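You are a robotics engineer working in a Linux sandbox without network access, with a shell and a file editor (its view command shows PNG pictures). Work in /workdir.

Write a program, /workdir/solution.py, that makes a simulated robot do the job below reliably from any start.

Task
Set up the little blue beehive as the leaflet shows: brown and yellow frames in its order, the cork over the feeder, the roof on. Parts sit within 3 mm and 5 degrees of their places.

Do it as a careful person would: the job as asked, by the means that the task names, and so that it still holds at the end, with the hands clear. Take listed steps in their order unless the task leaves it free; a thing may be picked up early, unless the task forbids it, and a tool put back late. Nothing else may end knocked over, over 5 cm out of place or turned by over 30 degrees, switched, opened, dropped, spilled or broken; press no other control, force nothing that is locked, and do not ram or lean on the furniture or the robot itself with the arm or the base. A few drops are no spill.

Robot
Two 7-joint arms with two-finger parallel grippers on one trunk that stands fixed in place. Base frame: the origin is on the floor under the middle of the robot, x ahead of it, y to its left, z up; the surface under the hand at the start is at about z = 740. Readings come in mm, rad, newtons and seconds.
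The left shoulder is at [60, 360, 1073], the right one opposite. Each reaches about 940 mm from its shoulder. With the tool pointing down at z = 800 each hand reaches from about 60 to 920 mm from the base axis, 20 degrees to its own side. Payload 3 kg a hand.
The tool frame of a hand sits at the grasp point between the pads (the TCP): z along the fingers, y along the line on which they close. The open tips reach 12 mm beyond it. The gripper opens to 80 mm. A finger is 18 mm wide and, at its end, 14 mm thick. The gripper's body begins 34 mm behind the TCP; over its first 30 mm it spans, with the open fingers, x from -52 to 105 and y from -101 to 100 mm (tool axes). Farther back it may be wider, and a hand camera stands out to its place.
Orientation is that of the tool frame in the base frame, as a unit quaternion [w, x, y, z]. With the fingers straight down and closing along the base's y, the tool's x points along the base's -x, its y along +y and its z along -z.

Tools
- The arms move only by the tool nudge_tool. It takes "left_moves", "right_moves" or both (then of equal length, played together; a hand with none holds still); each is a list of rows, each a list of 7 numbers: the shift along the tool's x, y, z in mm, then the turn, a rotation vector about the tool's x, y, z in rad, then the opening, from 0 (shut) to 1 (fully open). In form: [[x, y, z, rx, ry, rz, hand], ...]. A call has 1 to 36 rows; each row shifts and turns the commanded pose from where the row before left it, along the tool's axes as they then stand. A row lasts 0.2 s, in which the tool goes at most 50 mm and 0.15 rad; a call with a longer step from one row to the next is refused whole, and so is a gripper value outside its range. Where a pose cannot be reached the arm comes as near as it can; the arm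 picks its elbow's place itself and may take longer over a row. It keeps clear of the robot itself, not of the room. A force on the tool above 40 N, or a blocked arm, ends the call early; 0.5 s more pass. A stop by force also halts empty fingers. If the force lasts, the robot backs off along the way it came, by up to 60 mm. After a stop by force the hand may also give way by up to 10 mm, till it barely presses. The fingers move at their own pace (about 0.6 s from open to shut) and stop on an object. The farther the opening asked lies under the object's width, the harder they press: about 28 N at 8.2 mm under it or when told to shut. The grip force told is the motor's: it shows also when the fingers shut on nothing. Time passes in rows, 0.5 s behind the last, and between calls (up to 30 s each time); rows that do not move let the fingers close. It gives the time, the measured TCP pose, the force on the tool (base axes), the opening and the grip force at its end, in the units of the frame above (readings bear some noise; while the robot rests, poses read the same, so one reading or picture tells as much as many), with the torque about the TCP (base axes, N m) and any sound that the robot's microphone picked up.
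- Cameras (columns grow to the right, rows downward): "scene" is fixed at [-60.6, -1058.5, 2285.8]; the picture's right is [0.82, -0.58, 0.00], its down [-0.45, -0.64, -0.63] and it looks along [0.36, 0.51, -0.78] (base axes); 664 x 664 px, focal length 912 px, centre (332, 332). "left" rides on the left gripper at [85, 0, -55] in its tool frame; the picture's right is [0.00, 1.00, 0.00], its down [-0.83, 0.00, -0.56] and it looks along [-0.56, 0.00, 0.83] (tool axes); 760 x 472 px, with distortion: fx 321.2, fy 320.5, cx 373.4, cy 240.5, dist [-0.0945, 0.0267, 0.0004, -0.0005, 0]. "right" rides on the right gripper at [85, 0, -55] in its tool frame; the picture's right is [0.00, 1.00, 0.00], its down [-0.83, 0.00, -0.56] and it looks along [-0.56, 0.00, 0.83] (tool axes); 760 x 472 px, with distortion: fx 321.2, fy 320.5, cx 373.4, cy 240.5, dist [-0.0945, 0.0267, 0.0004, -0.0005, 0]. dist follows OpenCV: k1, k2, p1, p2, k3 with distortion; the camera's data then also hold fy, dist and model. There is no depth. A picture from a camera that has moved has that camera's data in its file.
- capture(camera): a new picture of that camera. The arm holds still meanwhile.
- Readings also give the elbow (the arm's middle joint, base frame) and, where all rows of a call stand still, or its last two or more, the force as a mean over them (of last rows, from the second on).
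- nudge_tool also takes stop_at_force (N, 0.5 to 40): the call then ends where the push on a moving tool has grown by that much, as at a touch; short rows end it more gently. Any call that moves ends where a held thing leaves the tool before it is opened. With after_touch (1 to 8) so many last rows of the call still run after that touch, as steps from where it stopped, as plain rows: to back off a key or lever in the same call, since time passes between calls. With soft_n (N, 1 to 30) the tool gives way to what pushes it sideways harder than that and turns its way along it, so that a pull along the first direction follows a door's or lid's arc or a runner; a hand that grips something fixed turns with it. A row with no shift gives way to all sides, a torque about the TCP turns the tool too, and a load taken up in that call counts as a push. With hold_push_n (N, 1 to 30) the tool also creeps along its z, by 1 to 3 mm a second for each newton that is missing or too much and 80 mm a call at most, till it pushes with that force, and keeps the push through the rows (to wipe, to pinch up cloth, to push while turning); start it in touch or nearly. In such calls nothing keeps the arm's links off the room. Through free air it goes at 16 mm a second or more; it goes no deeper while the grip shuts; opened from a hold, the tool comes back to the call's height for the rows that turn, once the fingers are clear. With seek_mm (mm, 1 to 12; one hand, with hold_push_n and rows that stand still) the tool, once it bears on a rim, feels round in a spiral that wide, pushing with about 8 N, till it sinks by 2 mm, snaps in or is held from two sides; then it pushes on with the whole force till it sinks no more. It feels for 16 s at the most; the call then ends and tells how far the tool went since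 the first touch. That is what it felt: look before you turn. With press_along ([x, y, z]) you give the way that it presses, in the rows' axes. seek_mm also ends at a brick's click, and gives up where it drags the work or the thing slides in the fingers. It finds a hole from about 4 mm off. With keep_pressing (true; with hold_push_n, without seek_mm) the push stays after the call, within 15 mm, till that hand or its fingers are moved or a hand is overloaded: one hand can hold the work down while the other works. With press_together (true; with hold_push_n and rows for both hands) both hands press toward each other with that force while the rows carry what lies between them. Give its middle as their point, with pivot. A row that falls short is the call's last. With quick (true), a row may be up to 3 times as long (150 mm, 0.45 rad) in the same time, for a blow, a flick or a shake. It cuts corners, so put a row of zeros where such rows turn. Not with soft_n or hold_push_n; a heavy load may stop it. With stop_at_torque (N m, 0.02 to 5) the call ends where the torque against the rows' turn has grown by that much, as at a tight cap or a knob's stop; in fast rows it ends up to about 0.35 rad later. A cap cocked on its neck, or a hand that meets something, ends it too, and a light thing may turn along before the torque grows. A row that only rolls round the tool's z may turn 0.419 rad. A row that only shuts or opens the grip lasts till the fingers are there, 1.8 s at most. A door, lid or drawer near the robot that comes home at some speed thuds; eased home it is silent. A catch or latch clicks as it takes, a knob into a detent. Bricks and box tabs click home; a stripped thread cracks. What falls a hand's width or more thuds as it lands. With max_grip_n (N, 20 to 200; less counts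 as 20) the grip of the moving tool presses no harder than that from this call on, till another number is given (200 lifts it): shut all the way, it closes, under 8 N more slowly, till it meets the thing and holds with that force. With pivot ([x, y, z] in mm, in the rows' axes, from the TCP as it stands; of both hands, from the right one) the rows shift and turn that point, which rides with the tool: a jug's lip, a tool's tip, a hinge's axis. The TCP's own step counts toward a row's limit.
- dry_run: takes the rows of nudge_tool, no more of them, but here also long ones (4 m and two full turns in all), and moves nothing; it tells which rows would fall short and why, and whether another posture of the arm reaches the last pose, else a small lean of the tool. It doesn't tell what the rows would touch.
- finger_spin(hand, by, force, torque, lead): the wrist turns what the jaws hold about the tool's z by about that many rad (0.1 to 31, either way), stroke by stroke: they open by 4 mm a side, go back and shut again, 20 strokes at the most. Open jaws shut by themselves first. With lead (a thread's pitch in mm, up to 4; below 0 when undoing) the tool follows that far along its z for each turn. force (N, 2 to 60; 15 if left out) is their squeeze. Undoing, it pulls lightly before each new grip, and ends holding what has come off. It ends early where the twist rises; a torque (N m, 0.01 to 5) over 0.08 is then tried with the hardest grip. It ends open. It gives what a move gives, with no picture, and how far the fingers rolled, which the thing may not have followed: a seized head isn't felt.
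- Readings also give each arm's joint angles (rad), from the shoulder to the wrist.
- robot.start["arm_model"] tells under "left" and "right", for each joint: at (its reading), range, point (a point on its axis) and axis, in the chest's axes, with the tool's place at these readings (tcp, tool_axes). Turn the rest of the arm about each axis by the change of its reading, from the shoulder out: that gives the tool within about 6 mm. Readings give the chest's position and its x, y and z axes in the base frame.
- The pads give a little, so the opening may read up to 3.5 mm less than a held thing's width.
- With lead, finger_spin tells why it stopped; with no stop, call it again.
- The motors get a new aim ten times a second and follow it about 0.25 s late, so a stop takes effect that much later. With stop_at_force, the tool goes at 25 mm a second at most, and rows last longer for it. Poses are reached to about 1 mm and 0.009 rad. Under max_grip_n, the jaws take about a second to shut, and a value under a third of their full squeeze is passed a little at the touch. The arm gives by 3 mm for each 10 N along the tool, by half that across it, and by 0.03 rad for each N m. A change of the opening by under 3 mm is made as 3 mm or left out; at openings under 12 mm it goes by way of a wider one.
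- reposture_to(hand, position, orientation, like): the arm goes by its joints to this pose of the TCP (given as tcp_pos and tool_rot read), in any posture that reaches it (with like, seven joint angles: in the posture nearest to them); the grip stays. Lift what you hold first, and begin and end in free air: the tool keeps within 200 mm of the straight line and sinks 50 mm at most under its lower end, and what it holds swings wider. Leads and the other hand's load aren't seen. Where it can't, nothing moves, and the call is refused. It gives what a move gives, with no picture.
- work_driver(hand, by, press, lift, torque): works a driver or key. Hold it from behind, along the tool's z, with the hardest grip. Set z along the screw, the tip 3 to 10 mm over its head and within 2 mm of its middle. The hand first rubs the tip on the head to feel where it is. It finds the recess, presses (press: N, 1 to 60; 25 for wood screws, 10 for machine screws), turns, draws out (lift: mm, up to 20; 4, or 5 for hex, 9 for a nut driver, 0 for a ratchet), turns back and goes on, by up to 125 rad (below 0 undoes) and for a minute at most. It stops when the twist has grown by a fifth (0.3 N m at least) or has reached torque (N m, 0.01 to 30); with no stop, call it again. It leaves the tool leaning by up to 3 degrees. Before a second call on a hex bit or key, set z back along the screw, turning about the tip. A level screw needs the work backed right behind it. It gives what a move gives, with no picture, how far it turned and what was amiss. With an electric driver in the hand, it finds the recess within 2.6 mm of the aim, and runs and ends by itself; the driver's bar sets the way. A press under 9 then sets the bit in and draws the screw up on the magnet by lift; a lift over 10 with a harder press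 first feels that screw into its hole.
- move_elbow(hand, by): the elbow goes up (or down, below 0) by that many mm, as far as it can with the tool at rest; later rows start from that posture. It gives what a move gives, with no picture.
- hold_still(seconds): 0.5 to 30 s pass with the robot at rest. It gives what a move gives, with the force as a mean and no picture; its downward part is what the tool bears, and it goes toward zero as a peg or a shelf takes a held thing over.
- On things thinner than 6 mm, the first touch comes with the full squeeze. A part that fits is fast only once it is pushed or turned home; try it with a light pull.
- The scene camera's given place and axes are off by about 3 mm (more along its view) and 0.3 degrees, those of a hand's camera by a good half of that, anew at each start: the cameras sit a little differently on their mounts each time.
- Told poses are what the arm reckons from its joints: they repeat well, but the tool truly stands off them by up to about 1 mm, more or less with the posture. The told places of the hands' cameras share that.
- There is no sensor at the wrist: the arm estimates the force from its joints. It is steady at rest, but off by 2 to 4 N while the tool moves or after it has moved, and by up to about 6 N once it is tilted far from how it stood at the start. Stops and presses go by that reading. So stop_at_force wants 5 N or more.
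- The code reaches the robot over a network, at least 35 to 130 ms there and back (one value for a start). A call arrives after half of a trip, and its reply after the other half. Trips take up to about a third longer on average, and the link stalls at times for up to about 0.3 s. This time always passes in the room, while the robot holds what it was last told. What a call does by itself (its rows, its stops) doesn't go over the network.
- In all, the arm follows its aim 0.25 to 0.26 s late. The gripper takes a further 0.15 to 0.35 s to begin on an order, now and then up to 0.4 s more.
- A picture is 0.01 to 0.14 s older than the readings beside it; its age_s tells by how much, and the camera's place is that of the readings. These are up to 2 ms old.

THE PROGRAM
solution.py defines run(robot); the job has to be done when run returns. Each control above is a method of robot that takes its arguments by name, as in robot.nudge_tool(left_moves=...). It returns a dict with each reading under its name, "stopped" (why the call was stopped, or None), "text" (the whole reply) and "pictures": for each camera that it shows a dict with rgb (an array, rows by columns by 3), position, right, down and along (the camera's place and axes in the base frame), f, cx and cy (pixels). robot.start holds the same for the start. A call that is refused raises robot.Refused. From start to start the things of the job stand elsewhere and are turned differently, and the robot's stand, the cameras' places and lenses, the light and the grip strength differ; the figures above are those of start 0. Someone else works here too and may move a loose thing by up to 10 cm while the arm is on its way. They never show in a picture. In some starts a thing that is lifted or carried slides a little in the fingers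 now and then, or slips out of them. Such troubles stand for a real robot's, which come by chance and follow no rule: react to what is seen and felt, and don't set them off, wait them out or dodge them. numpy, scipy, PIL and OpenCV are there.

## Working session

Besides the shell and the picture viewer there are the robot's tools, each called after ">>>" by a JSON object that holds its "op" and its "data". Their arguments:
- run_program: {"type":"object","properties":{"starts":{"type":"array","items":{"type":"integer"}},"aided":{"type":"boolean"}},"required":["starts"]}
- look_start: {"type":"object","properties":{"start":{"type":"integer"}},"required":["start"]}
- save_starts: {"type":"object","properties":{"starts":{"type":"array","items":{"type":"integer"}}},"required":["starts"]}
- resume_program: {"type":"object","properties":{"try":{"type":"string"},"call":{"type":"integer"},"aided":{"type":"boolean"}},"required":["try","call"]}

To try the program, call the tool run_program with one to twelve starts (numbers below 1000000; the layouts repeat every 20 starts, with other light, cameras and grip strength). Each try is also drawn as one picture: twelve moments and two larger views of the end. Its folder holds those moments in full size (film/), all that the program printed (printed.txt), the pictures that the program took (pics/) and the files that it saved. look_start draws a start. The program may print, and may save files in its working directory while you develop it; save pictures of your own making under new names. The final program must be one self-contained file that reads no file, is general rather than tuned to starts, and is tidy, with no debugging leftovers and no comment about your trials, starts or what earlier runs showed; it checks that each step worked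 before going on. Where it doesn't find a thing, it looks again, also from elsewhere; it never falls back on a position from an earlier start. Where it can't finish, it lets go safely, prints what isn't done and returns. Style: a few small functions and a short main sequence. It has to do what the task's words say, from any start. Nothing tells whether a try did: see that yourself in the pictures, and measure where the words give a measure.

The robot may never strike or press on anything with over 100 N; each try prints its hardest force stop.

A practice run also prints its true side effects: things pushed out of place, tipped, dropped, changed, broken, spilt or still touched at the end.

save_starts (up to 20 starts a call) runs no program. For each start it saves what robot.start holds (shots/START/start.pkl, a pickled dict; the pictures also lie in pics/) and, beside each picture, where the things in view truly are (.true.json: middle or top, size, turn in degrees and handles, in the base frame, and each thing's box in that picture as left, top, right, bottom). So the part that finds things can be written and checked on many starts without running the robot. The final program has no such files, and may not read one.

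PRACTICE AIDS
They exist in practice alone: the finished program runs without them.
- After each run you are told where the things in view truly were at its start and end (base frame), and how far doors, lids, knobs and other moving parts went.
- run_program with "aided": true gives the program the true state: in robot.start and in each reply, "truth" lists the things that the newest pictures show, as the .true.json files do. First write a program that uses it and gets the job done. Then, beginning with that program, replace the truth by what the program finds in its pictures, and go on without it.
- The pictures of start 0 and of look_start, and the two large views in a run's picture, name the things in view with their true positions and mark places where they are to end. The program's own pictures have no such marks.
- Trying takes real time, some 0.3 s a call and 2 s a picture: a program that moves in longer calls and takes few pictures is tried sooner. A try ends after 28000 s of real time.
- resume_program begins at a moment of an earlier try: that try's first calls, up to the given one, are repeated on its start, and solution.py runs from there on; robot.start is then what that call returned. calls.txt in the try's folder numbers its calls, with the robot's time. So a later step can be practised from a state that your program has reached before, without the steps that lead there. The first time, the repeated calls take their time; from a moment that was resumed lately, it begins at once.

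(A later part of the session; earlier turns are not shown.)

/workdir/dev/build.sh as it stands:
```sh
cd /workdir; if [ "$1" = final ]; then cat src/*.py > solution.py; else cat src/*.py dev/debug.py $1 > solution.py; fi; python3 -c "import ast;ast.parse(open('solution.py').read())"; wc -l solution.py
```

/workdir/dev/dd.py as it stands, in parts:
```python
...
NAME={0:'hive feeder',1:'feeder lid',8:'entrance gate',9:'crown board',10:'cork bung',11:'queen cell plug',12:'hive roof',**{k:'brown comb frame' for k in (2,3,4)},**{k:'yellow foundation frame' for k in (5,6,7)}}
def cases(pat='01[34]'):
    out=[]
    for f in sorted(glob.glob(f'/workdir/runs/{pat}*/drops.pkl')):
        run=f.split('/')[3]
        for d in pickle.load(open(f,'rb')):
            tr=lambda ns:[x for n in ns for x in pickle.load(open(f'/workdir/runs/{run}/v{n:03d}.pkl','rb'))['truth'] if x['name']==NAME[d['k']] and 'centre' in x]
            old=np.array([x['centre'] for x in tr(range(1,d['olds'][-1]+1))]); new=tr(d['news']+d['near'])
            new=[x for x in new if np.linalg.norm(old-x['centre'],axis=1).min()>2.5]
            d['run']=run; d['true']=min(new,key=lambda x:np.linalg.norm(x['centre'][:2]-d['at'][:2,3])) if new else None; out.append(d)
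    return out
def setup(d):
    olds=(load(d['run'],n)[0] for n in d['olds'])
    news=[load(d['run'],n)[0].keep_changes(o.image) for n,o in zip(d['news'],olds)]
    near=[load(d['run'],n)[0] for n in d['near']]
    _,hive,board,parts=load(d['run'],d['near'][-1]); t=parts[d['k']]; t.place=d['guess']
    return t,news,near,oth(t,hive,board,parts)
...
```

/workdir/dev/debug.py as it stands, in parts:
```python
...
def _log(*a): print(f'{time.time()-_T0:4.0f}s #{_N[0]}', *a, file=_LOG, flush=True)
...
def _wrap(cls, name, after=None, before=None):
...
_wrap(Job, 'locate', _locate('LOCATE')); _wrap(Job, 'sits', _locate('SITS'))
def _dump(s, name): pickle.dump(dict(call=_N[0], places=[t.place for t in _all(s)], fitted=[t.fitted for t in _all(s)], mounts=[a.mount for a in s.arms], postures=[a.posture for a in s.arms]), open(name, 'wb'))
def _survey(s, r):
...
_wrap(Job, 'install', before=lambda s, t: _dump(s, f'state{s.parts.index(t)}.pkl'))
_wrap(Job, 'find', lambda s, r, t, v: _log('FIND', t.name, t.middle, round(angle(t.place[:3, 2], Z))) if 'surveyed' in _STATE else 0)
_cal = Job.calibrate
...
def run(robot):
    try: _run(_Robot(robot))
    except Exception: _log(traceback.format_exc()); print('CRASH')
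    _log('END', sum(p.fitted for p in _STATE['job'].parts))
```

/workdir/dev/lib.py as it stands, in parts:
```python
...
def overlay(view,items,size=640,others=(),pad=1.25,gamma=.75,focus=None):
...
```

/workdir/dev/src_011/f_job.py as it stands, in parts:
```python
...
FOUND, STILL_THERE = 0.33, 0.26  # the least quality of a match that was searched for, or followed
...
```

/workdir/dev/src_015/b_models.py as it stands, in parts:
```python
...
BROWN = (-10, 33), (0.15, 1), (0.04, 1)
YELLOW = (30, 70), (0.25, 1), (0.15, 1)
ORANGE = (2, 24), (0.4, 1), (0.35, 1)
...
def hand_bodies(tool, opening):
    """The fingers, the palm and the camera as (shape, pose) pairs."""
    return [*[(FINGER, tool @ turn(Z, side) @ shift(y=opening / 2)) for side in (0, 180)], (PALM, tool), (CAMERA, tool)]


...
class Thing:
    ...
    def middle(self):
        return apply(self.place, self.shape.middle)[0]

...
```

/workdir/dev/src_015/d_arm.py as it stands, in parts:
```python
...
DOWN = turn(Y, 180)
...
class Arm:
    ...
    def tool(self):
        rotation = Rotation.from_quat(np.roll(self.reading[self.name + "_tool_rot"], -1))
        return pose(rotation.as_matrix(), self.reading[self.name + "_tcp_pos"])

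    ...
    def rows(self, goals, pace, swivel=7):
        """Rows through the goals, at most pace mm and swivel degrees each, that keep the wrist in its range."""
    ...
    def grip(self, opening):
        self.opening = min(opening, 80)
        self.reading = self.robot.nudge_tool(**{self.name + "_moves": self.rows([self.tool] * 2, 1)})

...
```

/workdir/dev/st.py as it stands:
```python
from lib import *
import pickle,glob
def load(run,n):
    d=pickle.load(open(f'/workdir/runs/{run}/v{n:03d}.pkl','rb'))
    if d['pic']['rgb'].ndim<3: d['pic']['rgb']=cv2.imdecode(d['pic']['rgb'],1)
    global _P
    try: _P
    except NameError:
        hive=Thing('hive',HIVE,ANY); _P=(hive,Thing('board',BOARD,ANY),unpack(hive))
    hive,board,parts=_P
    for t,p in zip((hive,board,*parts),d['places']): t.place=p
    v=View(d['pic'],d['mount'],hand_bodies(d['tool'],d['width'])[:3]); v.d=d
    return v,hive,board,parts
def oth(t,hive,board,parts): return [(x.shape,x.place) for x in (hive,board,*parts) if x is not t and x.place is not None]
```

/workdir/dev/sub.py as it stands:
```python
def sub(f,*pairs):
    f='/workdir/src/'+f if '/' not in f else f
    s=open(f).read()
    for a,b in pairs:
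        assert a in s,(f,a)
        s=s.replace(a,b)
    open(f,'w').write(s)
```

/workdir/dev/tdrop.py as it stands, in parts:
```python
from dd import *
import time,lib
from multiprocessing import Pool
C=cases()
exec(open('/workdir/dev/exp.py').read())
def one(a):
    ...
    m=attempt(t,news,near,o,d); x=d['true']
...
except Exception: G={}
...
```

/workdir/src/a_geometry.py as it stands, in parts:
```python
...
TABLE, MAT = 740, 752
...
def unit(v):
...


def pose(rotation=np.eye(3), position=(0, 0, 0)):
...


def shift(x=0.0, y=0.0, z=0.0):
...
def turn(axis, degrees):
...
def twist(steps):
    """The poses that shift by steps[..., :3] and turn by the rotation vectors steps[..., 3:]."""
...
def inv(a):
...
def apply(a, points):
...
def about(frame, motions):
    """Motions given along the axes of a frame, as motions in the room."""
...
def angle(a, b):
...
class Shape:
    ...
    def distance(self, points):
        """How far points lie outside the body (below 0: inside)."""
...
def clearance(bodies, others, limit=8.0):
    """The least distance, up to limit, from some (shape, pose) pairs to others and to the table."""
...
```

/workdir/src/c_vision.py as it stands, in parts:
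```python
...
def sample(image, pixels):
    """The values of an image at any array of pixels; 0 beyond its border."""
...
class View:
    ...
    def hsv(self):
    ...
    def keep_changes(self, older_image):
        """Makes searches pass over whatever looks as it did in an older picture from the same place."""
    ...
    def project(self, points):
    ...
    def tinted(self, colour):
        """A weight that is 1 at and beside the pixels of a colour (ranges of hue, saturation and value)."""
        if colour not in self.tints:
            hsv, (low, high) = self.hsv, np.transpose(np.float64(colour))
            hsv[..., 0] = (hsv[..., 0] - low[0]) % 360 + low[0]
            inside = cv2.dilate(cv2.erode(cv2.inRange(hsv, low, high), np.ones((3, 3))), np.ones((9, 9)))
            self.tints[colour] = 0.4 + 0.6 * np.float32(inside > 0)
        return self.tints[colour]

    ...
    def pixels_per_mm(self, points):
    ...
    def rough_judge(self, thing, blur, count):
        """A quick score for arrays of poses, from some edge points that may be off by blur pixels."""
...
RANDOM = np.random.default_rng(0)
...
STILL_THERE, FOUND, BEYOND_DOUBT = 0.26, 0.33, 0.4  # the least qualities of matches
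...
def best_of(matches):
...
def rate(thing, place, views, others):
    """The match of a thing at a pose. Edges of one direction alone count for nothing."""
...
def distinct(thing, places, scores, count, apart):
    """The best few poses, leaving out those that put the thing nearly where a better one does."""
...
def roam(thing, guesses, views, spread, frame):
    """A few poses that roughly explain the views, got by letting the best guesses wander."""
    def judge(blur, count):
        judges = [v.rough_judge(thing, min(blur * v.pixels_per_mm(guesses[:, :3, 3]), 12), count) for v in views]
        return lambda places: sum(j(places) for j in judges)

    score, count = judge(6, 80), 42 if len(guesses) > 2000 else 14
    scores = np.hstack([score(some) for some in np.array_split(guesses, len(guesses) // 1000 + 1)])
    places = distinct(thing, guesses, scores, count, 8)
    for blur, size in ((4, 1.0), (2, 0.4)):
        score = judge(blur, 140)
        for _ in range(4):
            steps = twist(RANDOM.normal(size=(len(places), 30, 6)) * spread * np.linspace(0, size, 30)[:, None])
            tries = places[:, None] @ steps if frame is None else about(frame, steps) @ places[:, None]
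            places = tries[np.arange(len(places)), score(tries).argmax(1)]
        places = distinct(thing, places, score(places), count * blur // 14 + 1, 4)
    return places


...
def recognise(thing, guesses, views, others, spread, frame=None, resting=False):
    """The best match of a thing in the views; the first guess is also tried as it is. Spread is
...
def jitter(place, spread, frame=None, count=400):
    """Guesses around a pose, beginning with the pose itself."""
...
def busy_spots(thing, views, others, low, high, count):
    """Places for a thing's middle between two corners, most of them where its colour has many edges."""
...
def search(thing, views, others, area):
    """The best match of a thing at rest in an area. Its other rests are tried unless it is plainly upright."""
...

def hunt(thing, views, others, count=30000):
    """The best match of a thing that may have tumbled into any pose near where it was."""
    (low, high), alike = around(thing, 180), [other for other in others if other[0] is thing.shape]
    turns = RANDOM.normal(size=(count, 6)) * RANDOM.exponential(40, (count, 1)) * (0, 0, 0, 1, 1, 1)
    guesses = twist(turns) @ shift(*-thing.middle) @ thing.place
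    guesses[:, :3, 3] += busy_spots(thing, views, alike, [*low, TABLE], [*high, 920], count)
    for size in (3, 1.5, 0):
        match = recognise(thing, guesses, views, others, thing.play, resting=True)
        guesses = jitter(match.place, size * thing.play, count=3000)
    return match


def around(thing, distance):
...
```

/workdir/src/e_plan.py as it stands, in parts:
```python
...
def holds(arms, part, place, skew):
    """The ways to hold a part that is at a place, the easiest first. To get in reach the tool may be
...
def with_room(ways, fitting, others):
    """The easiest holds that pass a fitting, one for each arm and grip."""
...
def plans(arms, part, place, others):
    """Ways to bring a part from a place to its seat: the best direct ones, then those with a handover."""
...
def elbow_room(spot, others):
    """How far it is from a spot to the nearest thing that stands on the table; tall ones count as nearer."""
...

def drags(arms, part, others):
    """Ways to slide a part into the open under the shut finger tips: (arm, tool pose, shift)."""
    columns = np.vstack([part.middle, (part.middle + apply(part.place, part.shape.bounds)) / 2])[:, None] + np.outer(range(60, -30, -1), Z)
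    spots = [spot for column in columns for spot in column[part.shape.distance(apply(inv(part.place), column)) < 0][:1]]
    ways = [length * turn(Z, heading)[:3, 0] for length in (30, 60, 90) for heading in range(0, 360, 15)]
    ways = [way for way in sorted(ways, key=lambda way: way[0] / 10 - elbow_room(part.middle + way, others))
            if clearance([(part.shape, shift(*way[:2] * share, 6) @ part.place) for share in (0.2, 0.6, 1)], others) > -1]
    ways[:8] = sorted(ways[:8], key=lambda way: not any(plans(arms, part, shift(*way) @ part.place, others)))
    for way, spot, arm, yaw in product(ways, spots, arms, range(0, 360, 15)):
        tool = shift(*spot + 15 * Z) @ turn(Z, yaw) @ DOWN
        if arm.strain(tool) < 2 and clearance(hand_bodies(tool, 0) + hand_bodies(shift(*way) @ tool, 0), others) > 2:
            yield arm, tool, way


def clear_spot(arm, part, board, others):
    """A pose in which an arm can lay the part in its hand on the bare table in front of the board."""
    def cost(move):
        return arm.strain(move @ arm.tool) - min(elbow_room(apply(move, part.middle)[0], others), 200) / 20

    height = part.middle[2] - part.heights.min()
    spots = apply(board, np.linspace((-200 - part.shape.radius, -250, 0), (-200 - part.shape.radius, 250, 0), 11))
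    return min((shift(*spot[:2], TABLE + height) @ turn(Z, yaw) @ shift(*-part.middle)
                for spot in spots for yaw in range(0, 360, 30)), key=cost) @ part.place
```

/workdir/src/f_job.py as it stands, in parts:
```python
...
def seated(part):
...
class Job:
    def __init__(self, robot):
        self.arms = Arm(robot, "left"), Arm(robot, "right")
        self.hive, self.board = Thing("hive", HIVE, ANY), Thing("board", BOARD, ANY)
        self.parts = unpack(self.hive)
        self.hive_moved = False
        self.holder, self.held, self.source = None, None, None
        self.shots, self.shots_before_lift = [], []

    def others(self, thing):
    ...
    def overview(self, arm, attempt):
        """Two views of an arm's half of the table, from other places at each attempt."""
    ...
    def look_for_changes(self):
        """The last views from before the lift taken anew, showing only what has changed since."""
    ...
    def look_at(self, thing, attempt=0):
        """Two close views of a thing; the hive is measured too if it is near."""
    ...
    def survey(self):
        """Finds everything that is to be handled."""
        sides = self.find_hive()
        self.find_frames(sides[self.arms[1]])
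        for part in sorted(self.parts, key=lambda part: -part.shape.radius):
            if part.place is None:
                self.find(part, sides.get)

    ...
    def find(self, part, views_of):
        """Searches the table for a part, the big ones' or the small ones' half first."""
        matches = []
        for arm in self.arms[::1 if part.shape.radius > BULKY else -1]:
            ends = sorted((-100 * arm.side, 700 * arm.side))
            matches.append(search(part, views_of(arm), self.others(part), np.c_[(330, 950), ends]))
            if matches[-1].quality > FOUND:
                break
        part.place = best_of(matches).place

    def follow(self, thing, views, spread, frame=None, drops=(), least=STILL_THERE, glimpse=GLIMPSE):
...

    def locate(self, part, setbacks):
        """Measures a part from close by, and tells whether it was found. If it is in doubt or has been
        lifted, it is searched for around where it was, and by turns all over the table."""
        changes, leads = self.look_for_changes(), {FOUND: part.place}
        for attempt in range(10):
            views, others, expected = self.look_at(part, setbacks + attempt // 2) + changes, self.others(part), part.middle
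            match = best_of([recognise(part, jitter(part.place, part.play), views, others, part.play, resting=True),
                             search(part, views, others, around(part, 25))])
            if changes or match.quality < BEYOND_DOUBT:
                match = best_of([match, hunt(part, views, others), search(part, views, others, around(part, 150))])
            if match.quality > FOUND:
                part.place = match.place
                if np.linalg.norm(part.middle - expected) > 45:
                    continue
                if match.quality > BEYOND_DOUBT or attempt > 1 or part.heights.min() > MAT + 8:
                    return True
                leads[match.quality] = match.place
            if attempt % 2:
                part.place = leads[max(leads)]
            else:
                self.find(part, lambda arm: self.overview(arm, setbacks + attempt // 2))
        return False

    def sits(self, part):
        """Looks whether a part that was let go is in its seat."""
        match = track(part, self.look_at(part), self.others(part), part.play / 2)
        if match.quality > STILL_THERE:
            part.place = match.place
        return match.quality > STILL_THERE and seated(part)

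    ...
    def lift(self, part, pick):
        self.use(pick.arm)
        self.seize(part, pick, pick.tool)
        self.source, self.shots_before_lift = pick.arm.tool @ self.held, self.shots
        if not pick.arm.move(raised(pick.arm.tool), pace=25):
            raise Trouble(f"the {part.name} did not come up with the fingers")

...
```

```bash
cd /workdir/dev; export OMP_NUM_THREADS=1; grep -l "UNWEDGED" ../runs/01[124]*/log.txt; grep -c "in put the .* slipped" ../runs/01[124]*/log.txt | grep -v ':0'; python3 - <<'E'
from sub import sub
import re
s=open('/workdir/src/f_job.py').read()
a=s.index('    def locate(self'); b=s.index('    def sits(self')
s=s[:a]+'''    def examine(self, part, attempt, changes):
        """The best match of a part around its place, seen from close by. If the part is in doubt
        or has been lifted, it may lie farther off and in any pose."""
        for _ in range(3):
            views, others, expected = self.look_at(part, attempt) + changes, self.others(part), part.middle
            match = best_of([recognise(part, jitter(part.place, part.play), views, others, part.play, resting=True),
                             search(part, views, others, around(part, 25))])
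            if changes or match.quality < BEYOND_DOUBT:
                match = best_of([match, hunt(part, views, others), search(part, views, others, around(part, 150))])
            if match.quality > FOUND:
                part.place = match.place
            if np.linalg.norm(part.middle - expected) < 45:
                break
        return match

    def locate(self, part, setbacks):
        """Looks for a part where it was last, where it was lifted and all over the table. Tells whether it was found."""
        leads = [part.place, self.lifted_from] if self.shots_before_lift else [part.place]
        changes = self.look_for_changes()
        for attempt in range(setbacks, setbacks + 4):
            matches = []
            for lead in (*leads, None):
                part.place = self.find(part, lambda arm: self.overview(arm, attempt)) if lead is None else lead
                matches.append(self.examine(part, attempt, changes))
                if matches[-1].quality > (FOUND if seated(part) else BEYOND_DOUBT):
                    return True
            best = max(matches, key=lambda match: match.quality)
            if best.quality > FOUND:
                part.place = best.place
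                return True
        return False

'''+s[b:]
open('/workdir/src/f_job.py','w').write(s)
sub('f_job.py',
('''                self.find(part, sides.get)''','''                part.place = self.find(part, sides.get)'''),
('''        part.place = best_of(matches).place
''','''        return best_of(matches).place
'''),
('''        self.shots, self.shots_before_lift = [], []
''','''        self.shots, self.shots_before_lift, self.lifted_from = [], [], None
'''),
('''        self.source, self.shots_before_lift = pick.arm.tool @ self.held, self.shots
''','''        self.source, self.lifted_from, self.shots_before_lift = pick.arm.tool @ self.held, part.place, self.shots
'''))
sub('/workdir/dev/debug.py',("_log('FIND', t.name, t.middle, round(angle(t.place[:3, 2], Z)))","_log('FIND', t.name, apply(r, t.shape.middle)[0], round(angle(r[:3, 2], Z)))"),
("def _dump(","_wrap(Job, 'examine', lambda s, r, t, *a: _log(f'  v{_STATE[\"views\"][-1].n} examine q{r.quality:.2f}/{r.shown:.0f}', apply(r.place, t.shape.middle)[0]) if r.quality < BEYOND_DOUBT else 0)\ndef _dump("))
E
cat > tdrag.py <<'E'
from dd import *
import time
from multiprocessing import Pool
C=cases(); G=pickle.load(open('/tmp/good.pkl','rb'))
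class R: start=pickle.load(open('/workdir/shots/0/start.pkl','rb'))
arms=Arm(R,'left'),Arm(R,'right')
def show(h): return f"{h.arm.name[0]} c{h.cost:.0f} {(h.grip.pose[:3,3]).round()} tilt{angle(h.tool[:3,2],-Z):.0f}"
def case(i):
    if i=='s14': _,hive,board,parts=load('015_start14',58); return parts[4],hive,board,parts
    if i=='s12':
        v,hive,board,parts=load('015_start12',43); t=parts[2]; x=[x for x in v.d['truth'] if x['name']==NAME[2] and abs(x['centre'][1]+154)<5][0]
        t.place=shift(*x['centre'])@turn(Z,x.get('turn_deg',-96)+90)@turn(X,-x['tilt'])@shift(*-t.shape.middle); return t,hive,board,parts
    d=C[i]; _,hive,board,parts=load(d['run'],d['near'][-1]); t=parts[d['k']]; t.place=G[i]
    if t.base is not hive: t.base.place=hive.place@t.base.seat
    return t,hive,board,parts
def one(i):
    t,hive,board,parts=case(i); o=oth(t,hive,board,parts); t0=time.time()
    p=next(plans(arms,t,t.place,o),None); f=with_room(holds(arms,t,t.place,14),fit_to_pick,o); t0=time.time(); d=next(drags(arms,t,o),None)
    return f"{i} {t.name} {apply(inv(hive.place),t.middle)[0].round()} tilt{angle(t.place[:3,2],Z):.0f} yaw{np.degrees(np.arctan2(t.place[1,0],t.place[0,0])):.0f} plan {p and show(p.pick)} free {len(f)} drag {d and (d[0].name,apply(inv(hive.place),d[1][:3,3])[0].round(),round(angle(d[1][:3,2],-Z)),d[2].round())} {time.time()-t0:.0f}s"
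if __name__=='__main__':
    with Pool(2) as p: print('\n'.join(p.map(one,eval(sys.argv[1]),1)))
E
python3 -c "
from st import *
v=load('015_start12',43)[0]; print([x for x in v.d['truth'] if 'brown' in x['name']][0])"; python3 tdrag.py "[7,16,'s14','s12']"
```

```text
../runs/012_start1/log.txt
../runs/012_start13/log.txt
../runs/012_start15/log.txt
../runs/012_start6/log.txt
../runs/014_start17/log.txt
../runs/014_start18/log.txt
../runs/014_start19/log.txt
../runs/014_start8/log.txt
../runs/014_start2/log.txt:1
../runs/014_start9/log.txt:1
{'name': 'brown comb frame', 'centre': [821.0, -130.0, 837.0], 'size': [16.0, 116.0, 91.0], 'yaw': -87.0, 'tilt': 1, 'foot_top_z': [791.0, 884.0]}multiprocessing.pool.RemoteTraceback: 
"""
Traceback (most recent call last):
  File "/workdir/dev/tdrag.py", line 17, in one
    t,hive,board,parts=case(i); o=oth(t,hive,board,parts); t0=time.time()
                       ~~~~^^^
  File "/workdir/dev/tdrag.py", line 11, in case
    v,hive,board,parts=load('015_start12',43); t=parts[2]; x=[x for x in v.d['truth'] if x['name']==NAME[2] and abs(x['centre'][1]+154)<5][0]
                                                             ~~~~~~~~~~~~~~~~~~~~~~~~~~~~~~~~~~~~~~~~~~~~~~~~~~~~~~~~~~~~~~~~~~~~~~~~~~~~~^^^
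IndexError: list index out of range
"""

The above exception was the direct cause of the following exception:

Traceback (most recent call last):
  File "/workdir/dev/tdrag.py", line 21, in <module>
    with Pool(2) as p: print('\n'.join(p.map(one,eval(sys.argv[1]),1)))
                                       ~~~~~^^^^^^^^^^^^^^^^^^^^^^^^^
IndexError: list index out of range
```

```bash
cd /workdir/dev; export OMP_NUM_THREADS=1; python3 tdrag.py "[7,16,'s14']"; grep -h -B1 -A1 "UNWEDGED" ../runs/014_start{17,18,8}/log.txt | sed -E 's/ +/ /g' | cut -c1-130
```

```text
7 brown frame [  38. -145.   46.] tilt1 yaw3 plan None free 0 drag ('right', array([  38., -145.,  105.]), 0, array([-64., -64.,   0.])) 27s
16 feeder lid [ -26. -201.   13.] tilt0 yaw152 plan None free 0 drag None 75s
s14 brown frame [ 101. -168.   26.] tilt87 yaw-31 plan None free 0 drag None 10s
 755s #67 SET DOWN [ 492. -190.2 862.6]
 757s #69 UNWEDGED [ 493.6 -189.3 752.5]
1017s #81 v29 LOCATE feeder lid q0.69/1728 [ 492.6 -190.7 752.8] tilt 0 err [-0.4 -0.7 -0.2] 
--
 784s #67 SET DOWN [ 491.3 -189.4 863.4]
 785s #69 UNWEDGED [ 492.4 -190.9 753.5]
1045s #81 v29 LOCATE feeder lid q0.65/1730 [ 491.6 -190.5 753.4] tilt 1 err [-0.4 0.5 0.4] 
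--
 785s #67 SET DOWN [ 542.6 -240. 863.3]
 788s #69 UNWEDGED [ 543. -239.9 752.8]
1073s #81 v29 LOCATE feeder lid q0.66/1854 [ 542.4 -240.5 753.8] tilt 0 err [-0.6 -0.5 0.8] 
```

```bash
cd /workdir/dev; export OMP_NUM_THREADS=1; cat > t11.py <<'E'
from st import *
run,k,olds,news,near,true=eval(sys.argv[1])
ch=[load(run,n)[0].keep_changes(load(run,o)[0].image) for n,o in zip(news,olds)]
nr=[load(run,n)[0] for n in near]; _,hive,board,parts=load(run,olds[-1]); t=parts[k]; src=t.place
_,hive,board,parts=load(run,near[-1]); o=oth(t,hive,board,parts); lost=t.place
for name,p in (('lost',lost),('src',src)):
  for seed in range(2):
    t.place=p; m=hunt(t,nr+ch,o); print(name,t.middle.round(),'->',apply(m.place,t.shape.middle)[0].round(),round(angle(m.place[:3,2],Z)),'q%.2f'%m.quality,'raw %.2f'%rate(t,m.place,nr+ch,o).quality,true)
E
python3 - <<'E'
from st import *
for run,ns in (('015_start12',range(35,49)),('015_start5',range(58,70))):
    print(run,[(n,pickle.load(open(f'/workdir/runs/{run}/v{n:03d}.pkl','rb'))['tool'][:3,3].round().astype(int).tolist()) for n in ns])
E
```

```text
015_start12 [(35, [752, -84, 962]), (36, [754, -89, 962]), (37, [822, -194, 949]), (38, [828, -225, 949]), (39, [830, -205, 888]), (40, [754, 79, 985]), (41, [753, 79, 1006]), (42, [753, -85, 962]), (43, [754, -88, 962]), (44, [822, -194, 948]), (45, [828, -224, 948]), (46, [718, 64, 1095]), (47, [740, 45, 1095]), (48, [480, -400, 1089])]
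015_start5 [(58, [636, 102, 968]), (59, [731, -350, 948]), (60, [731, -380, 950]), (61, [745, -367, 889]), (62, [653, 48, 982]), (63, [653, 47, 1005]), (64, [648, 128, 967]), (65, [636, 102, 968]), (66, [732, -349, 950]), (67, [731, -381, 950]), (68, [633, 43, 1100]), (69, [658, 26, 1101])]
```

```bash
cd /workdir/dev; export OMP_NUM_THREADS=1; python3 t11.py "('015_start12',2,[35,36,37,38],[42,43,44,45],[46,47],(821,-130,837))" & python3 t11.py "('015_start5',6,[57,58,59,60],[64,65,66,67],[68,69],(738,-292,851))" > /tmp/o5; wait; cat /tmp/o5
```

```text
lost [756.  79. 954.] -> [823.  29. 727.] 36 q0.00 raw 0.12 (821, -130, 837)
lost [756.  79. 954.] -> [830.  43. 757.] 42 q0.00 raw 0.00 (821, -130, 837)
src [ 845. -205.  804.] -> [ 822. -131.  838.] 1 q0.55 raw 0.55 (821, -130, 837)
src [ 845. -205.  804.] -> [ 822. -131.  838.] 1 q0.55 raw 0.55 (821, -130, 837)
lost [653.  47. 956.] -> [510. 221. 797.] 35 q0.19 raw 0.19 (738, -292, 851)
lost [653.  47. 956.] -> [506. 225. 791.] 44 q0.18 raw 0.21 (738, -292, 851)
src [ 746. -365.  804.] -> [ 740. -295.  850.] 79 q0.28 raw 0.31 (738, -292, 851)
src [ 746. -365.  804.] -> [ 738. -293.  850.] 96 q0.28 raw 0.28 (738, -292, 851)
```

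```bash
cd /workdir/dev; export OMP_NUM_THREADS=1; cat > t12.py <<'E'
from st import *
run,k='015_start5',6
ch=[load(run,n)[0].keep_changes(load(run,o)[0].image) for n,o in zip([66,67],[59,60])]
nr=[load(run,n)[0] for n in (108,109)]; _,hive,board,parts=load(run,60); t=parts[k]; src=t.place
print([ (x['centre'],x['tilt'],x['yaw']) for v in ch+nr for x in v.d['truth'] if 'yellow f' in x['name'] and x['centre'][2]>840])
_,hive,board,parts=load(run,69); o=oth(t,hive,board,parts); best=[]
for seed in range(4):
    t.place=src; m=hunt(t,nr+ch,o); best.append(m); print(apply(m.place,t.shape.middle)[0].round(),round(angle(m.place[:3,2],Z)),'q%.2f'%m.quality,'raw %.2f'%rate(t,m.place,nr+ch,o).quality)
m=best_of(best)
cv2.imwrite('/tmp/t.jpg',np.hstack([overlay(v,[(t.shape,m.place)],300,o,1.6) for v in ch+nr]))
E
python3 t12.py
```

```text
[([738.0, -292.0, 851.0], 101, 83.0), ([738.0, -292.0, 851.0], 101, 83.0), ([738.0, -292.0, 851.0], 101, 83.0), ([738.0, -292.0, 851.0], 101, 83.0)]
[ 879. -304.  722.] 57 q0.00 raw 0.10
[ 857. -289.  755.] 71 q0.00 raw 0.04
[ 752. -413.  787.] 5 q0.02 raw 0.08
[ 843. -324.  763.] 60 q0.00 raw 0.13
```

View /tmp/t.jpg

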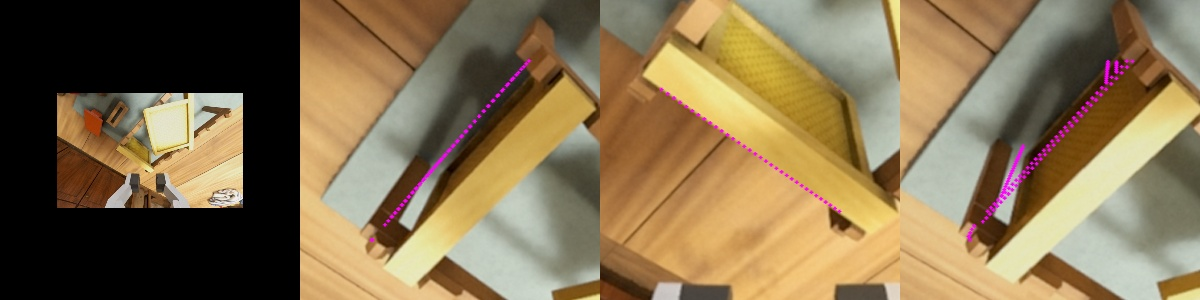

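```bash
cd /workdir/dev; export OMP_NUM_THREADS=1; python3 - <<'E'
from st import *
for run,k,olds,news,near in (('015_start12',2,[35,36,37,38],[42,43,44,45],[46,47]),('015_start5',6,[57,58,59,60],[64,65,66,67],[108,109])):
    src=load(run,olds[-1])[3][k].place
    pickle.dump([dict(k=k,olds=olds,news=news,near=near,at=shift(0,50*(k==6),0)@src,guess=src,state=news[-1])],open(f'/workdir/runs/{run}/drops.pkl','wb'))
E
sed -i "s/pat='01\[34\]'/pat='01[345]'/; s/load(d\['run'\],d\['near'\]\[-1\]); t=parts/load(d['run'],d.get('state',d['near'][-1])); t=parts/" dd.py
cat > exp.py <<'E'
import os
V=os.environ.get('V','A')
def hunt2(thing, views, others, count=90000):
    (low, high), alike = around(thing, 180), [other for other in others if other[0] is thing.shape]
    rests = np.array([pose(thing.place[:3,:3]) @ turned @ rest @ shift(*-thing.shape.middle) for turned in thing.turns for rest in thing.rests])
    turns = RANDOM.normal(size=(count, 6)) * RANDOM.exponential(30, (count, 1)) * (0, 0, 0, 1, 1, 1)
    guesses = twist(turns) @ RANDOM.choice(rests, count)
    guesses[:, :3, 3] += busy_spots(thing, views, alike, [*low, TABLE], [*high, 920], count)
    for size in (3, 1.5, 0):
        match = recognise(thing, guesses, views, others, thing.play, resting=True)
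        guesses = jitter(match.place, size * thing.play, count=3000)
    return match
def attempt(t,news,near,o,d):
    views=news+near
    if V=='A': return hunt2(t, views, o)
    if V=='B':
        m=hunt2(t,news,o); return recognise(t,jitter(m.place,1.5*t.play,count=3000),views,o,t.play,resting=True)
E
python3 dd.py | tail -2; H="[13,14,18,22,23,25,27,21,24,3,29,30]"; time V=A python3 tdrop.py $H 2; time V=B python3 tdrop.py $H 2
```

```text
29 start12 2 [ 845. -205.] ([821.0, -130.0, 837.0], 1)
30 start5 6 [ 746. -315.] ([738.0, -292.0, 851.0], 101)
ok 17 of 24 time 15 q ok [0.22 0.41 0.42 0.44 0.44 0.47]
14:k0 e8 t37/101 q0.20/3672  14:k0 e1 t79/101 q0.45/2706  22:k7 e115 t89/47 q0.22/3138  22:k7 e97 t37/47 q0.27/2941  27:k6 e5 t28/82 q0.16/2561  27:k6 e5 t20/82 q0.17/2415  30:k6 e116 t42/101 q0.17/508
ok 17 of 24 time 13 q ok [0.39 0.39 0.41 0.44 0.44 0.47]
14:k0 e8 t37/101 q0.20/3673  14:k0 e8 t37/101 q0.20/3644  22:k7 e90 t21/47 q0.42/3502  22:k7 e90 t24/47 q0.40/3540  27:k6 e49 t84/82 q0.00/578  27:k6 e37 t81/82 q0.11/2170  21:k6 e7 t109/72 q0.28/3390
real	3m17.940s
user	6m24.755s
sys	0m3.861s

real	2m49.387s
user	5m29.821s
sys	0m2.979s
```

```bash
cd /workdir/dev; export OMP_NUM_THREADS=1; cat > t13.py <<'E'
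from dd import *
C=cases(); rows=[]
for i in eval(sys.argv[1]):
    d=C[i]; t,news,near,o=setup(d); x=d['true']; ims=[]
    for v in news+near:
        c=v.project(np.array(x['centre'],float)); k=1.2*320/ (v.pixels_per_mm(np.array([x['centre']]))*320)
        M=np.float32([[k,0,85-c[0]*k],[0,k,85-c[1]*k]]); ims.append(cv2.warpAffine(v.image[:,:,::-1].copy(),M,(170,170)))
    rows.append(np.hstack(ims+[np.zeros((170,170,3),np.uint8)]*(6-len(ims))))
cv2.imwrite('/tmp/t.jpg',np.vstack(rows))
E
python3 t13.py "[14,22,27,30]"
```

```text
(no output)
```

View /tmp/t.jpg

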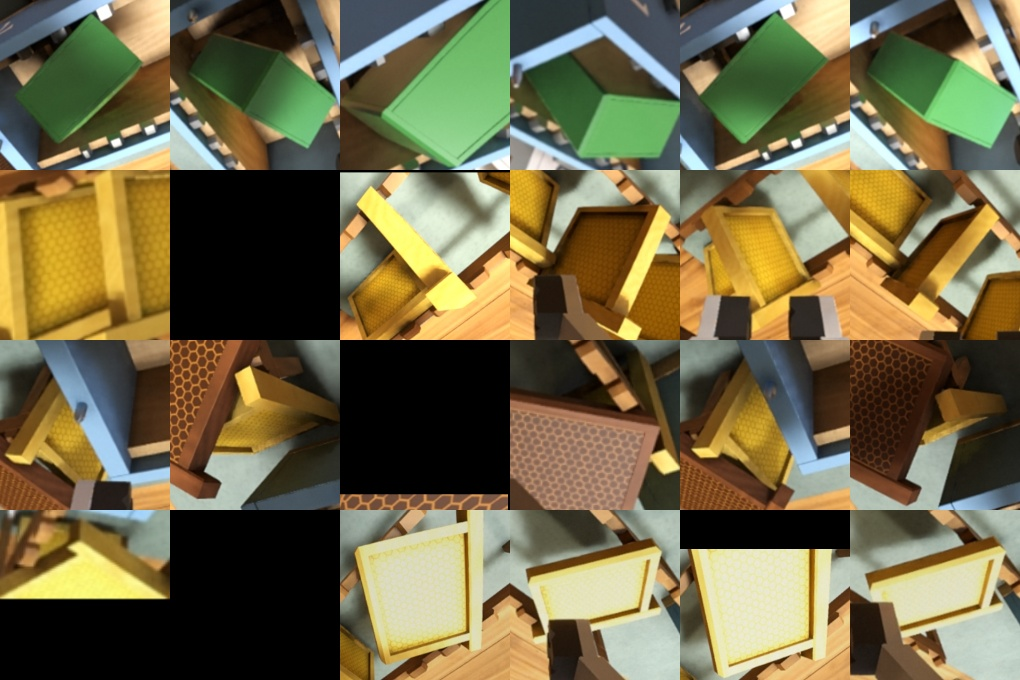

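```bash
cd /workdir/dev; export OMP_NUM_THREADS=1; python3 - <<'E'
from dd import *
d=cases()[30]; t,news,near,o=setup(d)
for v in news[2:]+near:
    c=v.project(np.array(d['true']['centre'],float)+np.array([[0,0,0],[0,40,-8],[42,0,0],[0,-40,8]])); print(sample(v.hsv,c).round(2).tolist()[:3], sample(v.tinted(YELLOW),c))
from sub import sub
sub('c_vision.py',('''            hsv[..., 0] = (hsv[..., 0] - low[0]) % 360 + low[0]
''','''            hsv[..., 0] = (hsv[..., 0] - low[0]) % 360 + low[0]
            hsv[(hsv[..., 2] > 0.92) & (hsv[..., 1] < low[1]), 1] = np.mean(colour[1])  # glare washes colours out
'''))
E
cat >> exp.py <<'E'
def roam2(thing, guesses, views, spread, frame):
    def judge(blur, count):
        judges = [v.rough_judge(thing, min(blur * v.pixels_per_mm(guesses[:, :3, 3]), 12), count) for v in views]
        return lambda places: sum(j(places) for j in judges)
    score, count = judge(6, 80), 42 if len(guesses) > 2000 else 14
    scores = np.hstack([score(some) for some in np.array_split(guesses, len(guesses) // 1000 + 1)])
    stages = [(4, 1.0, count, count * 4 // 14 + 1), (2, 0.4, 0, count * 2 // 14 + 1)]
    if len(guesses) > 25000: stages.insert(0, (6, 1.5, 250, 42))
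    places = distinct(thing, guesses, scores, stages[0][2], 8)
    for blur, size, _, keep in stages:
        score = judge(blur, 140 if blur < 6 else 80)
        for _ in range(4):
            steps = twist(RANDOM.normal(size=(len(places), 30, 6)) * spread * np.linspace(0, size, 30)[:, None])
            tries = places[:, None] @ steps if frame is None else about(frame, steps) @ places[:, None]
            places = tries[np.arange(len(places)), score(tries).argmax(1)]
        places = distinct(thing, places, score(places), keep, 4)
    return places
if V in 'CD':
    import lib; lib.roam = roam2
    def attempt(t,news,near,o,d): return hunt2(t,news+near,o,50000) if V=='C' else hunt(t,news+near,o,50000)
E
H="[13,14,18,22,23,25,21,24,3,29,30,20]"; time V=C python3 tdrop.py $H 2;  time V=D python3 tdrop.py $H 2
```

```text
[[57.47999954223633, 0.1899999976158142, 0.8700000047683716], [41.5099983215332, 0.7099999785423279, 0.6700000166893005], [58.349998474121094, 0.3400000035762787, 0.8700000047683716]] [0.4 1.  1.  1. ]
[[58.11000061035156, 0.18000000715255737, 0.8999999761581421], [50.04999923706055, 0.41999998688697815, 0.8299999833106995], [37.040000915527344, 0.5099999904632568, 0.3700000047683716]] [0.4 1.  1.  1. ]
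[[57.720001220703125, 0.20000000298023224, 0.9200000166893005], [0.0, 0.0, 0.0], [58.189998626708984, 0.30000001192092896, 0.9200000166893005]] [0.4 0.  1.  1. ]
[[58.45000076293945, 0.15000000596046448, 0.8799999952316284], [47.36000061035156, 0.4000000059604645, 0.7900000214576721], [29.6200008392334, 0.47999998927116394, 0.49000000953674316]] [0.4 1.  1.  1. ]
ok 20 of 24 time 18 q ok [0.37 0.39 0.41 0.41 0.44 0.44]
14:k0 e1 t79/101 q0.45/2705  14:k0 e1 t79/101 q0.45/2707  22:k7 e90 t21/47 q0.42/3503  22:k7 e90 t24/47 q0.40/3540
ok 19 of 24 time 17 q ok [0.34 0.41 0.41 0.44 0.44 0.47]
14:k0 e1 t79/101 q0.45/2707  14:k0 e1 t79/101 q0.45/2707  22:k7 e90 t24/47 q0.40/3540  22:k7 e90 t24/47 q0.40/3540  30:k6 e3 t80/101 q0.26/2823
real	3m49.606s
user	7m7.410s
sys	0m19.010s

real	3m43.786s
user	7m0.105s
sys	0m15.381s
```

```bash
cd /workdir/dev; export OMP_NUM_THREADS=1; python3 - <<'E'
from sub import sub
sub('c_vision.py',('''            hsv[(hsv[..., 2] > 0.92) & (hsv[..., 1] < low[1]), 1] = np.mean(colour[1])  # glare washes colours out
''',''),
('''    """A few poses that roughly explain the views, got by letting the best guesses wander."""
    def judge(blur, count):
        judges = [v.rough_judge(thing, min(blur * v.pixels_per_mm(guesses[:, :3, 3]), 12), count) for v in views]
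        return lambda places: sum(j(places) for j in judges)

    score, count = judge(6, 80), 42 if len(guesses) > 2000 else 14
    scores = np.hstack([score(some) for some in np.array_split(guesses, len(guesses) // 1000 + 1)])
    places = distinct(thing, guesses, scores, count, 8)
    for blur, size in ((4, 1.0), (2, 0.4)):
        score = judge(blur, 140)
        for _ in range(4):
            steps = twist(RANDOM.normal(size=(len(places), 30, 6)) * spread * np.linspace(0, size, 30)[:, None])
            tries = places[:, None] @ steps if frame is None else about(frame, steps) @ places[:, None]
            places = tries[np.arange(len(places)), score(tries).argmax(1)]
        places = distinct(thing, places, score(places), count * blur // 14 + 1, 4)
    return places
''','''    """A few poses that roughly explain the views, got by letting ever fewer of the best guesses wander."""
    def judge(blur):
        count = 80 if blur > 4 else 140
        judges = [v.rough_judge(thing, min(blur * v.pixels_per_mm(guesses[:, :3, 3]), 12), count) for v in views]
        return lambda places: np.concatenate([sum(j(some) for j in judges) for some in np.array_split(places, places.size // 16000 + 1)])

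    counts = (250, 42, 13, 7) if len(guesses) > 25000 else (42, 13, 7) if len(guesses) > 2000 else (14, 5, 3)
    places = distinct(thing, guesses, judge(6)(guesses), counts[0], 8)
    for count, (blur, size) in zip(counts[1:], [(6, 1.5), (4, 1.0), (2, 0.4)][4 - len(counts):]):
        score = judge(blur)
        for _ in range(4):
            steps = twist(RANDOM.normal(size=(len(places), 30, 6)) * spread * np.linspace(0, size, 30)[:, None])
            tries = places[:, None] @ steps if frame is None else about(frame, steps) @ places[:, None]
            places = tries[np.arange(len(places)), score(tries).argmax(1)]
        places = distinct(thing, places, score(places), count, 4)
    return places
'''),
('count=30000):','count=50000):'),
('''    turns = RANDOM.normal(size=(count, 6)) * RANDOM.exponential(40, (count, 1)) * (0, 0, 0, 1, 1, 1)
    guesses = twist(turns) @ shift(*-thing.middle) @ thing.place
''','''    rests = [pose(thing.place[:3, :3]) @ a @ b @ shift(*-thing.shape.middle) for a, b in product(thing.turns, thing.rests)]
    turns = RANDOM.normal(size=(count, 6)) * RANDOM.exponential(30, (count, 1)) * (0, 0, 0, 1, 1, 1)
    guesses = twist(turns) @ RANDOM.choice(rests, count)
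'''))
sub('b_models.py',('YELLOW = (30, 70), (0.25, 1)','YELLOW = (30, 70), (0.14, 1)'))
s=open('/workdir/src/e_plan.py').read()
a=s.index('def drags('); b=s.index('def clear_spot(')
s=s[:a]+'''def footholds(arms, part, others):
    """(arm, tool pose) pairs that set the shut finger tips on top of a part, the easiest first."""
    columns = np.vstack([part.middle, (part.middle + apply(part.place, part.shape.bounds)) / 2])[:, None] + np.outer(range(60, -30, -1), Z)
    spots = [spot for column in columns for spot in column[part.shape.distance(apply(inv(part.place), column)) < 0][:1]]
    found = []
    for spot, yaw, lean in product(spots, range(0, 360, 15), (0, 18, -18, 32, -32)):
        tool = shift(*spot + (3 + abs(lean) / 7) * Z) @ turn(Z, yaw) @ turn(Y, lean) @ DOWN @ shift(z=-12)
        strain, arm = min(((arm.strain(tool), arm) for arm in arms), key=lambda both: both[0])
        if strain < 4 and clearance(hand_bodies(tool, 0) + hand_bodies(shift(z=40) @ tool, 0), others, 3) > 2:
            found.append((strain + np.linalg.norm((spot - part.middle)[:2]) / 10, arm, tool))
    return [entry[1:] for entry in sorted(found, key=lambda entry: entry[0])]


def drags(arms, part, others):
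    """Ways to slide a part into the open under the finger tips: (arm, tool pose, shift)."""
    ways = [length * turn(Z, heading)[:3, 0] for length in (30, 60, 90) for heading in range(0, 360, 15)]
    ways = [way for way in sorted(ways, key=lambda way: way[0] / 10 - elbow_room(part.middle + way, others))
            if clearance([(part.shape, shift(*way[:2] * share, 6) @ part.place) for share in (0.2, 0.6, 1)], others) > -4]
    ways[:8] = sorted(ways[:8], key=lambda way: not any(plans(arms, part, shift(*way) @ part.place, others)))
    for way, (arm, tool) in product(ways, footholds(arms, part, others)):
        if all(clearance(hand_bodies(shift(*way * share) @ tool, 0), others, 3) > 2 for share in (1, 0.5)):
            yield arm, tool, way


'''+s[b:]
open('/workdir/src/e_plan.py','w').write(s)
E
python3 tdrag.py "[7,16,'s14']"; grep -h -B2 "UNWEDGED" ../runs/01[1245]*/log.txt | grep -B1 UNWEDGED | grep -vE "UNWEDGED|SET DOWN|^--" | head -5 | cut -c1-120
```

```text
7 brown frame [  38. -145.   46.] tilt1 yaw3 plan None free 0 drag ('right', array([  38., -149.,  107.]), 18, array([-64., -64.,   0.])) 33s
16 feeder lid [ -26. -201.   13.] tilt0 yaw152 plan None free 0 drag ('right', array([ -31., -204.,   43.]), 32, array([-64., -64.,   0.])) 26s
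s14 brown frame [ 101. -168.   26.] tilt87 yaw-31 plan None free 0 drag ('right', array([ 101., -168.,   43.]), 0, array([ -8., -29.,   0.])) 22s
1433s #247    STOP stopped in row 1 (right hand): touch 6
1803s #369    STOP stopped in row 1 (right hand): touch 6
1418s #249    STOP stopped in row 1 (right hand): touch 6
5409s #483 TROUBLE in set_down the right arm stopped short (stopped in row 19 (right hand): the held thing left the tool
```

```bash
cd /workdir/dev; export OMP_NUM_THREADS=1; cat > t14.py <<'E'
from tdrag import *
def seq(i):
    t,hive,board,parts=case(i); o=oth(t,hive,board,parts); out=[]
    for n in range(4):
        p=next(plans(arms,t,t.place,o),None); f=with_room(holds(arms,t,t.place,14),fit_to_pick,o)
        if p or f: out.append('PLAN' if p else 'FREE'); break
        d=next(drags(arms,t,o),None)
        if not d: out.append('STUCK'); break
        t.place=shift(*d[2])@t.place; out.append(str(apply(inv(hive.place),t.middle)[0].round()))
    return i,out
with Pool(2) as p: print(p.map(seq,['s14',16,7],1))
E
python3 t14.py
```

```text
[('s14', ['[  93. -197.   26.]', '[  94. -227.   26.]', 'STUCK']), (16, ['[ -89. -265.   13.]', 'PLAN']), (7, ['[ -26. -209.   46.]', 'PLAN'])]
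```

```bash
cd /workdir/dev; export OMP_NUM_THREADS=1; python3 - <<'E'
from tdrag import *
t,hive,board,parts=case('s14'); o=oth(t,hive,board,parts); F=footholds(arms,t,o); print(len(F),'now',elbow_room(t.middle,o))
for h in range(0,360,15):
    r=[]
    for L in (30,60,90):
        way=L*turn(Z,h)[:3,0]; c=clearance([(t.shape, shift(*way[:2]*s,6)@t.place) for s in (.2,.6,1)],o)
        if c>-9: r.append(f"{L}: c{c:.0f} e{elbow_room(t.middle+way,o):.0f} n{sum(all(clearance(hand_bodies(shift(*way*s)@tool,0),o,3)>2 for s in (1,.5)) for a,tool in F)}")
    if r: print(h,r)
E
```

```text
8 now -23.844258596354443
0 ['30: c-4 e-24 n3', '60: c-4 e-25 n0', '90: c-4 e-5 n0']
15 ['30: c-4 e-17 n2', '60: c-3 e-10 n0', '90: c-3 e9 n0']
30 ['30: c-3 e-10 n0', '60: c-4 e4 n0', '90: c-3 e24 n0']
45 ['30: c-2 e-17 n0', '60: c-3 e3 n0', '90: c-0 e24 n0']
60 ['30: c-0 e-24 n0', '60: c-0 e-10 n0', '90: c-1 e5 n0']
75 ['30: c-5 e-32 n2', '60: c-5 e-24 n2', '90: c-5 e-17 n2']
90 ['30: c-5 e-39 n2', '60: c-7 e-40 n0', '90: c-7 e-40 n0']
105 ['30: c-7 e-47 n2', '60: c-8 e-56 n0']
120 ['30: c-7 e-52 n2']
135 ['30: c-7 e-54 n0']
150 ['30: c-7 e-50 n0']
165 ['30: c-7 e-44 n0']
180 ['30: c-6 e-36 n0']
195 ['30: c-6 e-28 n0', '60: c-7 e-42 n0', '90: c-7 e-34 n0']
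210 ['30: c-7 e-21 n0', '60: c-7 e-45 n0', '90: c-5 e-43 n0']
225 ['30: c-7 e-14 n0', '60: c-6 e-36 n0', '90: c-5 e-48 n0']
240 ['30: c-5 e-9 n0', '60: c-4 e-23 n0', '90: c-5 e-38 n0']
255 ['30: c-3 e-4 n1', '60: c-4 e-9 n0', '90: c-3 e-17 n0']
270 ['30: c-4 e-12 n1', '60: c-4 e-12 n0', '90: c-4 e-12 n0']
285 ['30: c-3 e-20 n1', '60: c-4 e-27 n0', '90: c-4 e-36 n0']
300 ['30: c-3 e-27 n1', '60: c-4 e-42 n0', '90: c-3 e-48 n0']
315 ['30: c-4 e-33 n1', '60: c-3 e-49 n0', '90: c-4 e-39 n0']
330 ['30: c-4 e-34 n1', '60: c-3 e-51 n0', '90: c-4 e-24 n0']
345 ['30: c-4 e-31 n1', '60: c-3 e-39 n0', '90: c-4 e-15 n0']
```

```bash
cd /workdir/dev; export OMP_NUM_THREADS=1; python3 - <<'E'
from sub import sub
sub('e_plan.py',('''    ways = [length * turn(Z, heading)[:3, 0] for length in (30, 60, 90) for heading in range(0, 360, 15)]
    ways = [way for way in sorted(ways, key=lambda way: way[0] / 10 - elbow_room(part.middle + way, others))
''','''    def cost(way):
        return way[0] / 10 - sum(elbow_room(part.middle + step, others) for step in (way, 130 * unit(way)))

    ways = [length * turn(Z, heading)[:3, 0] for length in (15, 30, 60, 90) for heading in range(0, 360, 15)]
    ways = [way for way in sorted(ways, key=cost)
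'''))
E
time python3 t14.py
```

```text
[('s14', ['[ 114. -161.   26.]', '[ 128. -157.   26.]', '[ 218. -156.   26.]', 'STUCK']), (16, ['[-104. -246.   13.]', 'PLAN']), (7, ['[ -26. -209.   46.]', 'PLAN'])]
real	2m0.454s
user	3m19.379s
sys	0m0.349s
```

```bash
cd /workdir/dev; export OMP_NUM_THREADS=1; python3 - <<'E'
from sub import sub
sub('e_plan.py',('''        if all(clearance(hand_bodies(shift(*way * share) @ tool, 0), others, 3) > 2 for share in (1, 0.5)):
''','''        passing = [shift(*way * share) @ tool for share in (1, 0.5)]
        if all(arm.strain(at) < 5 and clearance(hand_bodies(at, 0), others, 3) > 2 for at in passing):
'''))
sub('/workdir/dev/debug.py',("_log('END', sum(p.fitted for p in _STATE['job'].parts))","import resource; _u = resource.getrusage(resource.RUSAGE_SELF); _log('END', sum(p.fitted for p in _STATE['job'].parts), 'MB', _u.ru_maxrss // 1024, 'cpu', round(_u.ru_utime))"))
E
cd ..; sh dev/build.sh; python3 -c "import solution"; rm -rf log.txt __pycache__
```

```text
1379 solution.py
```

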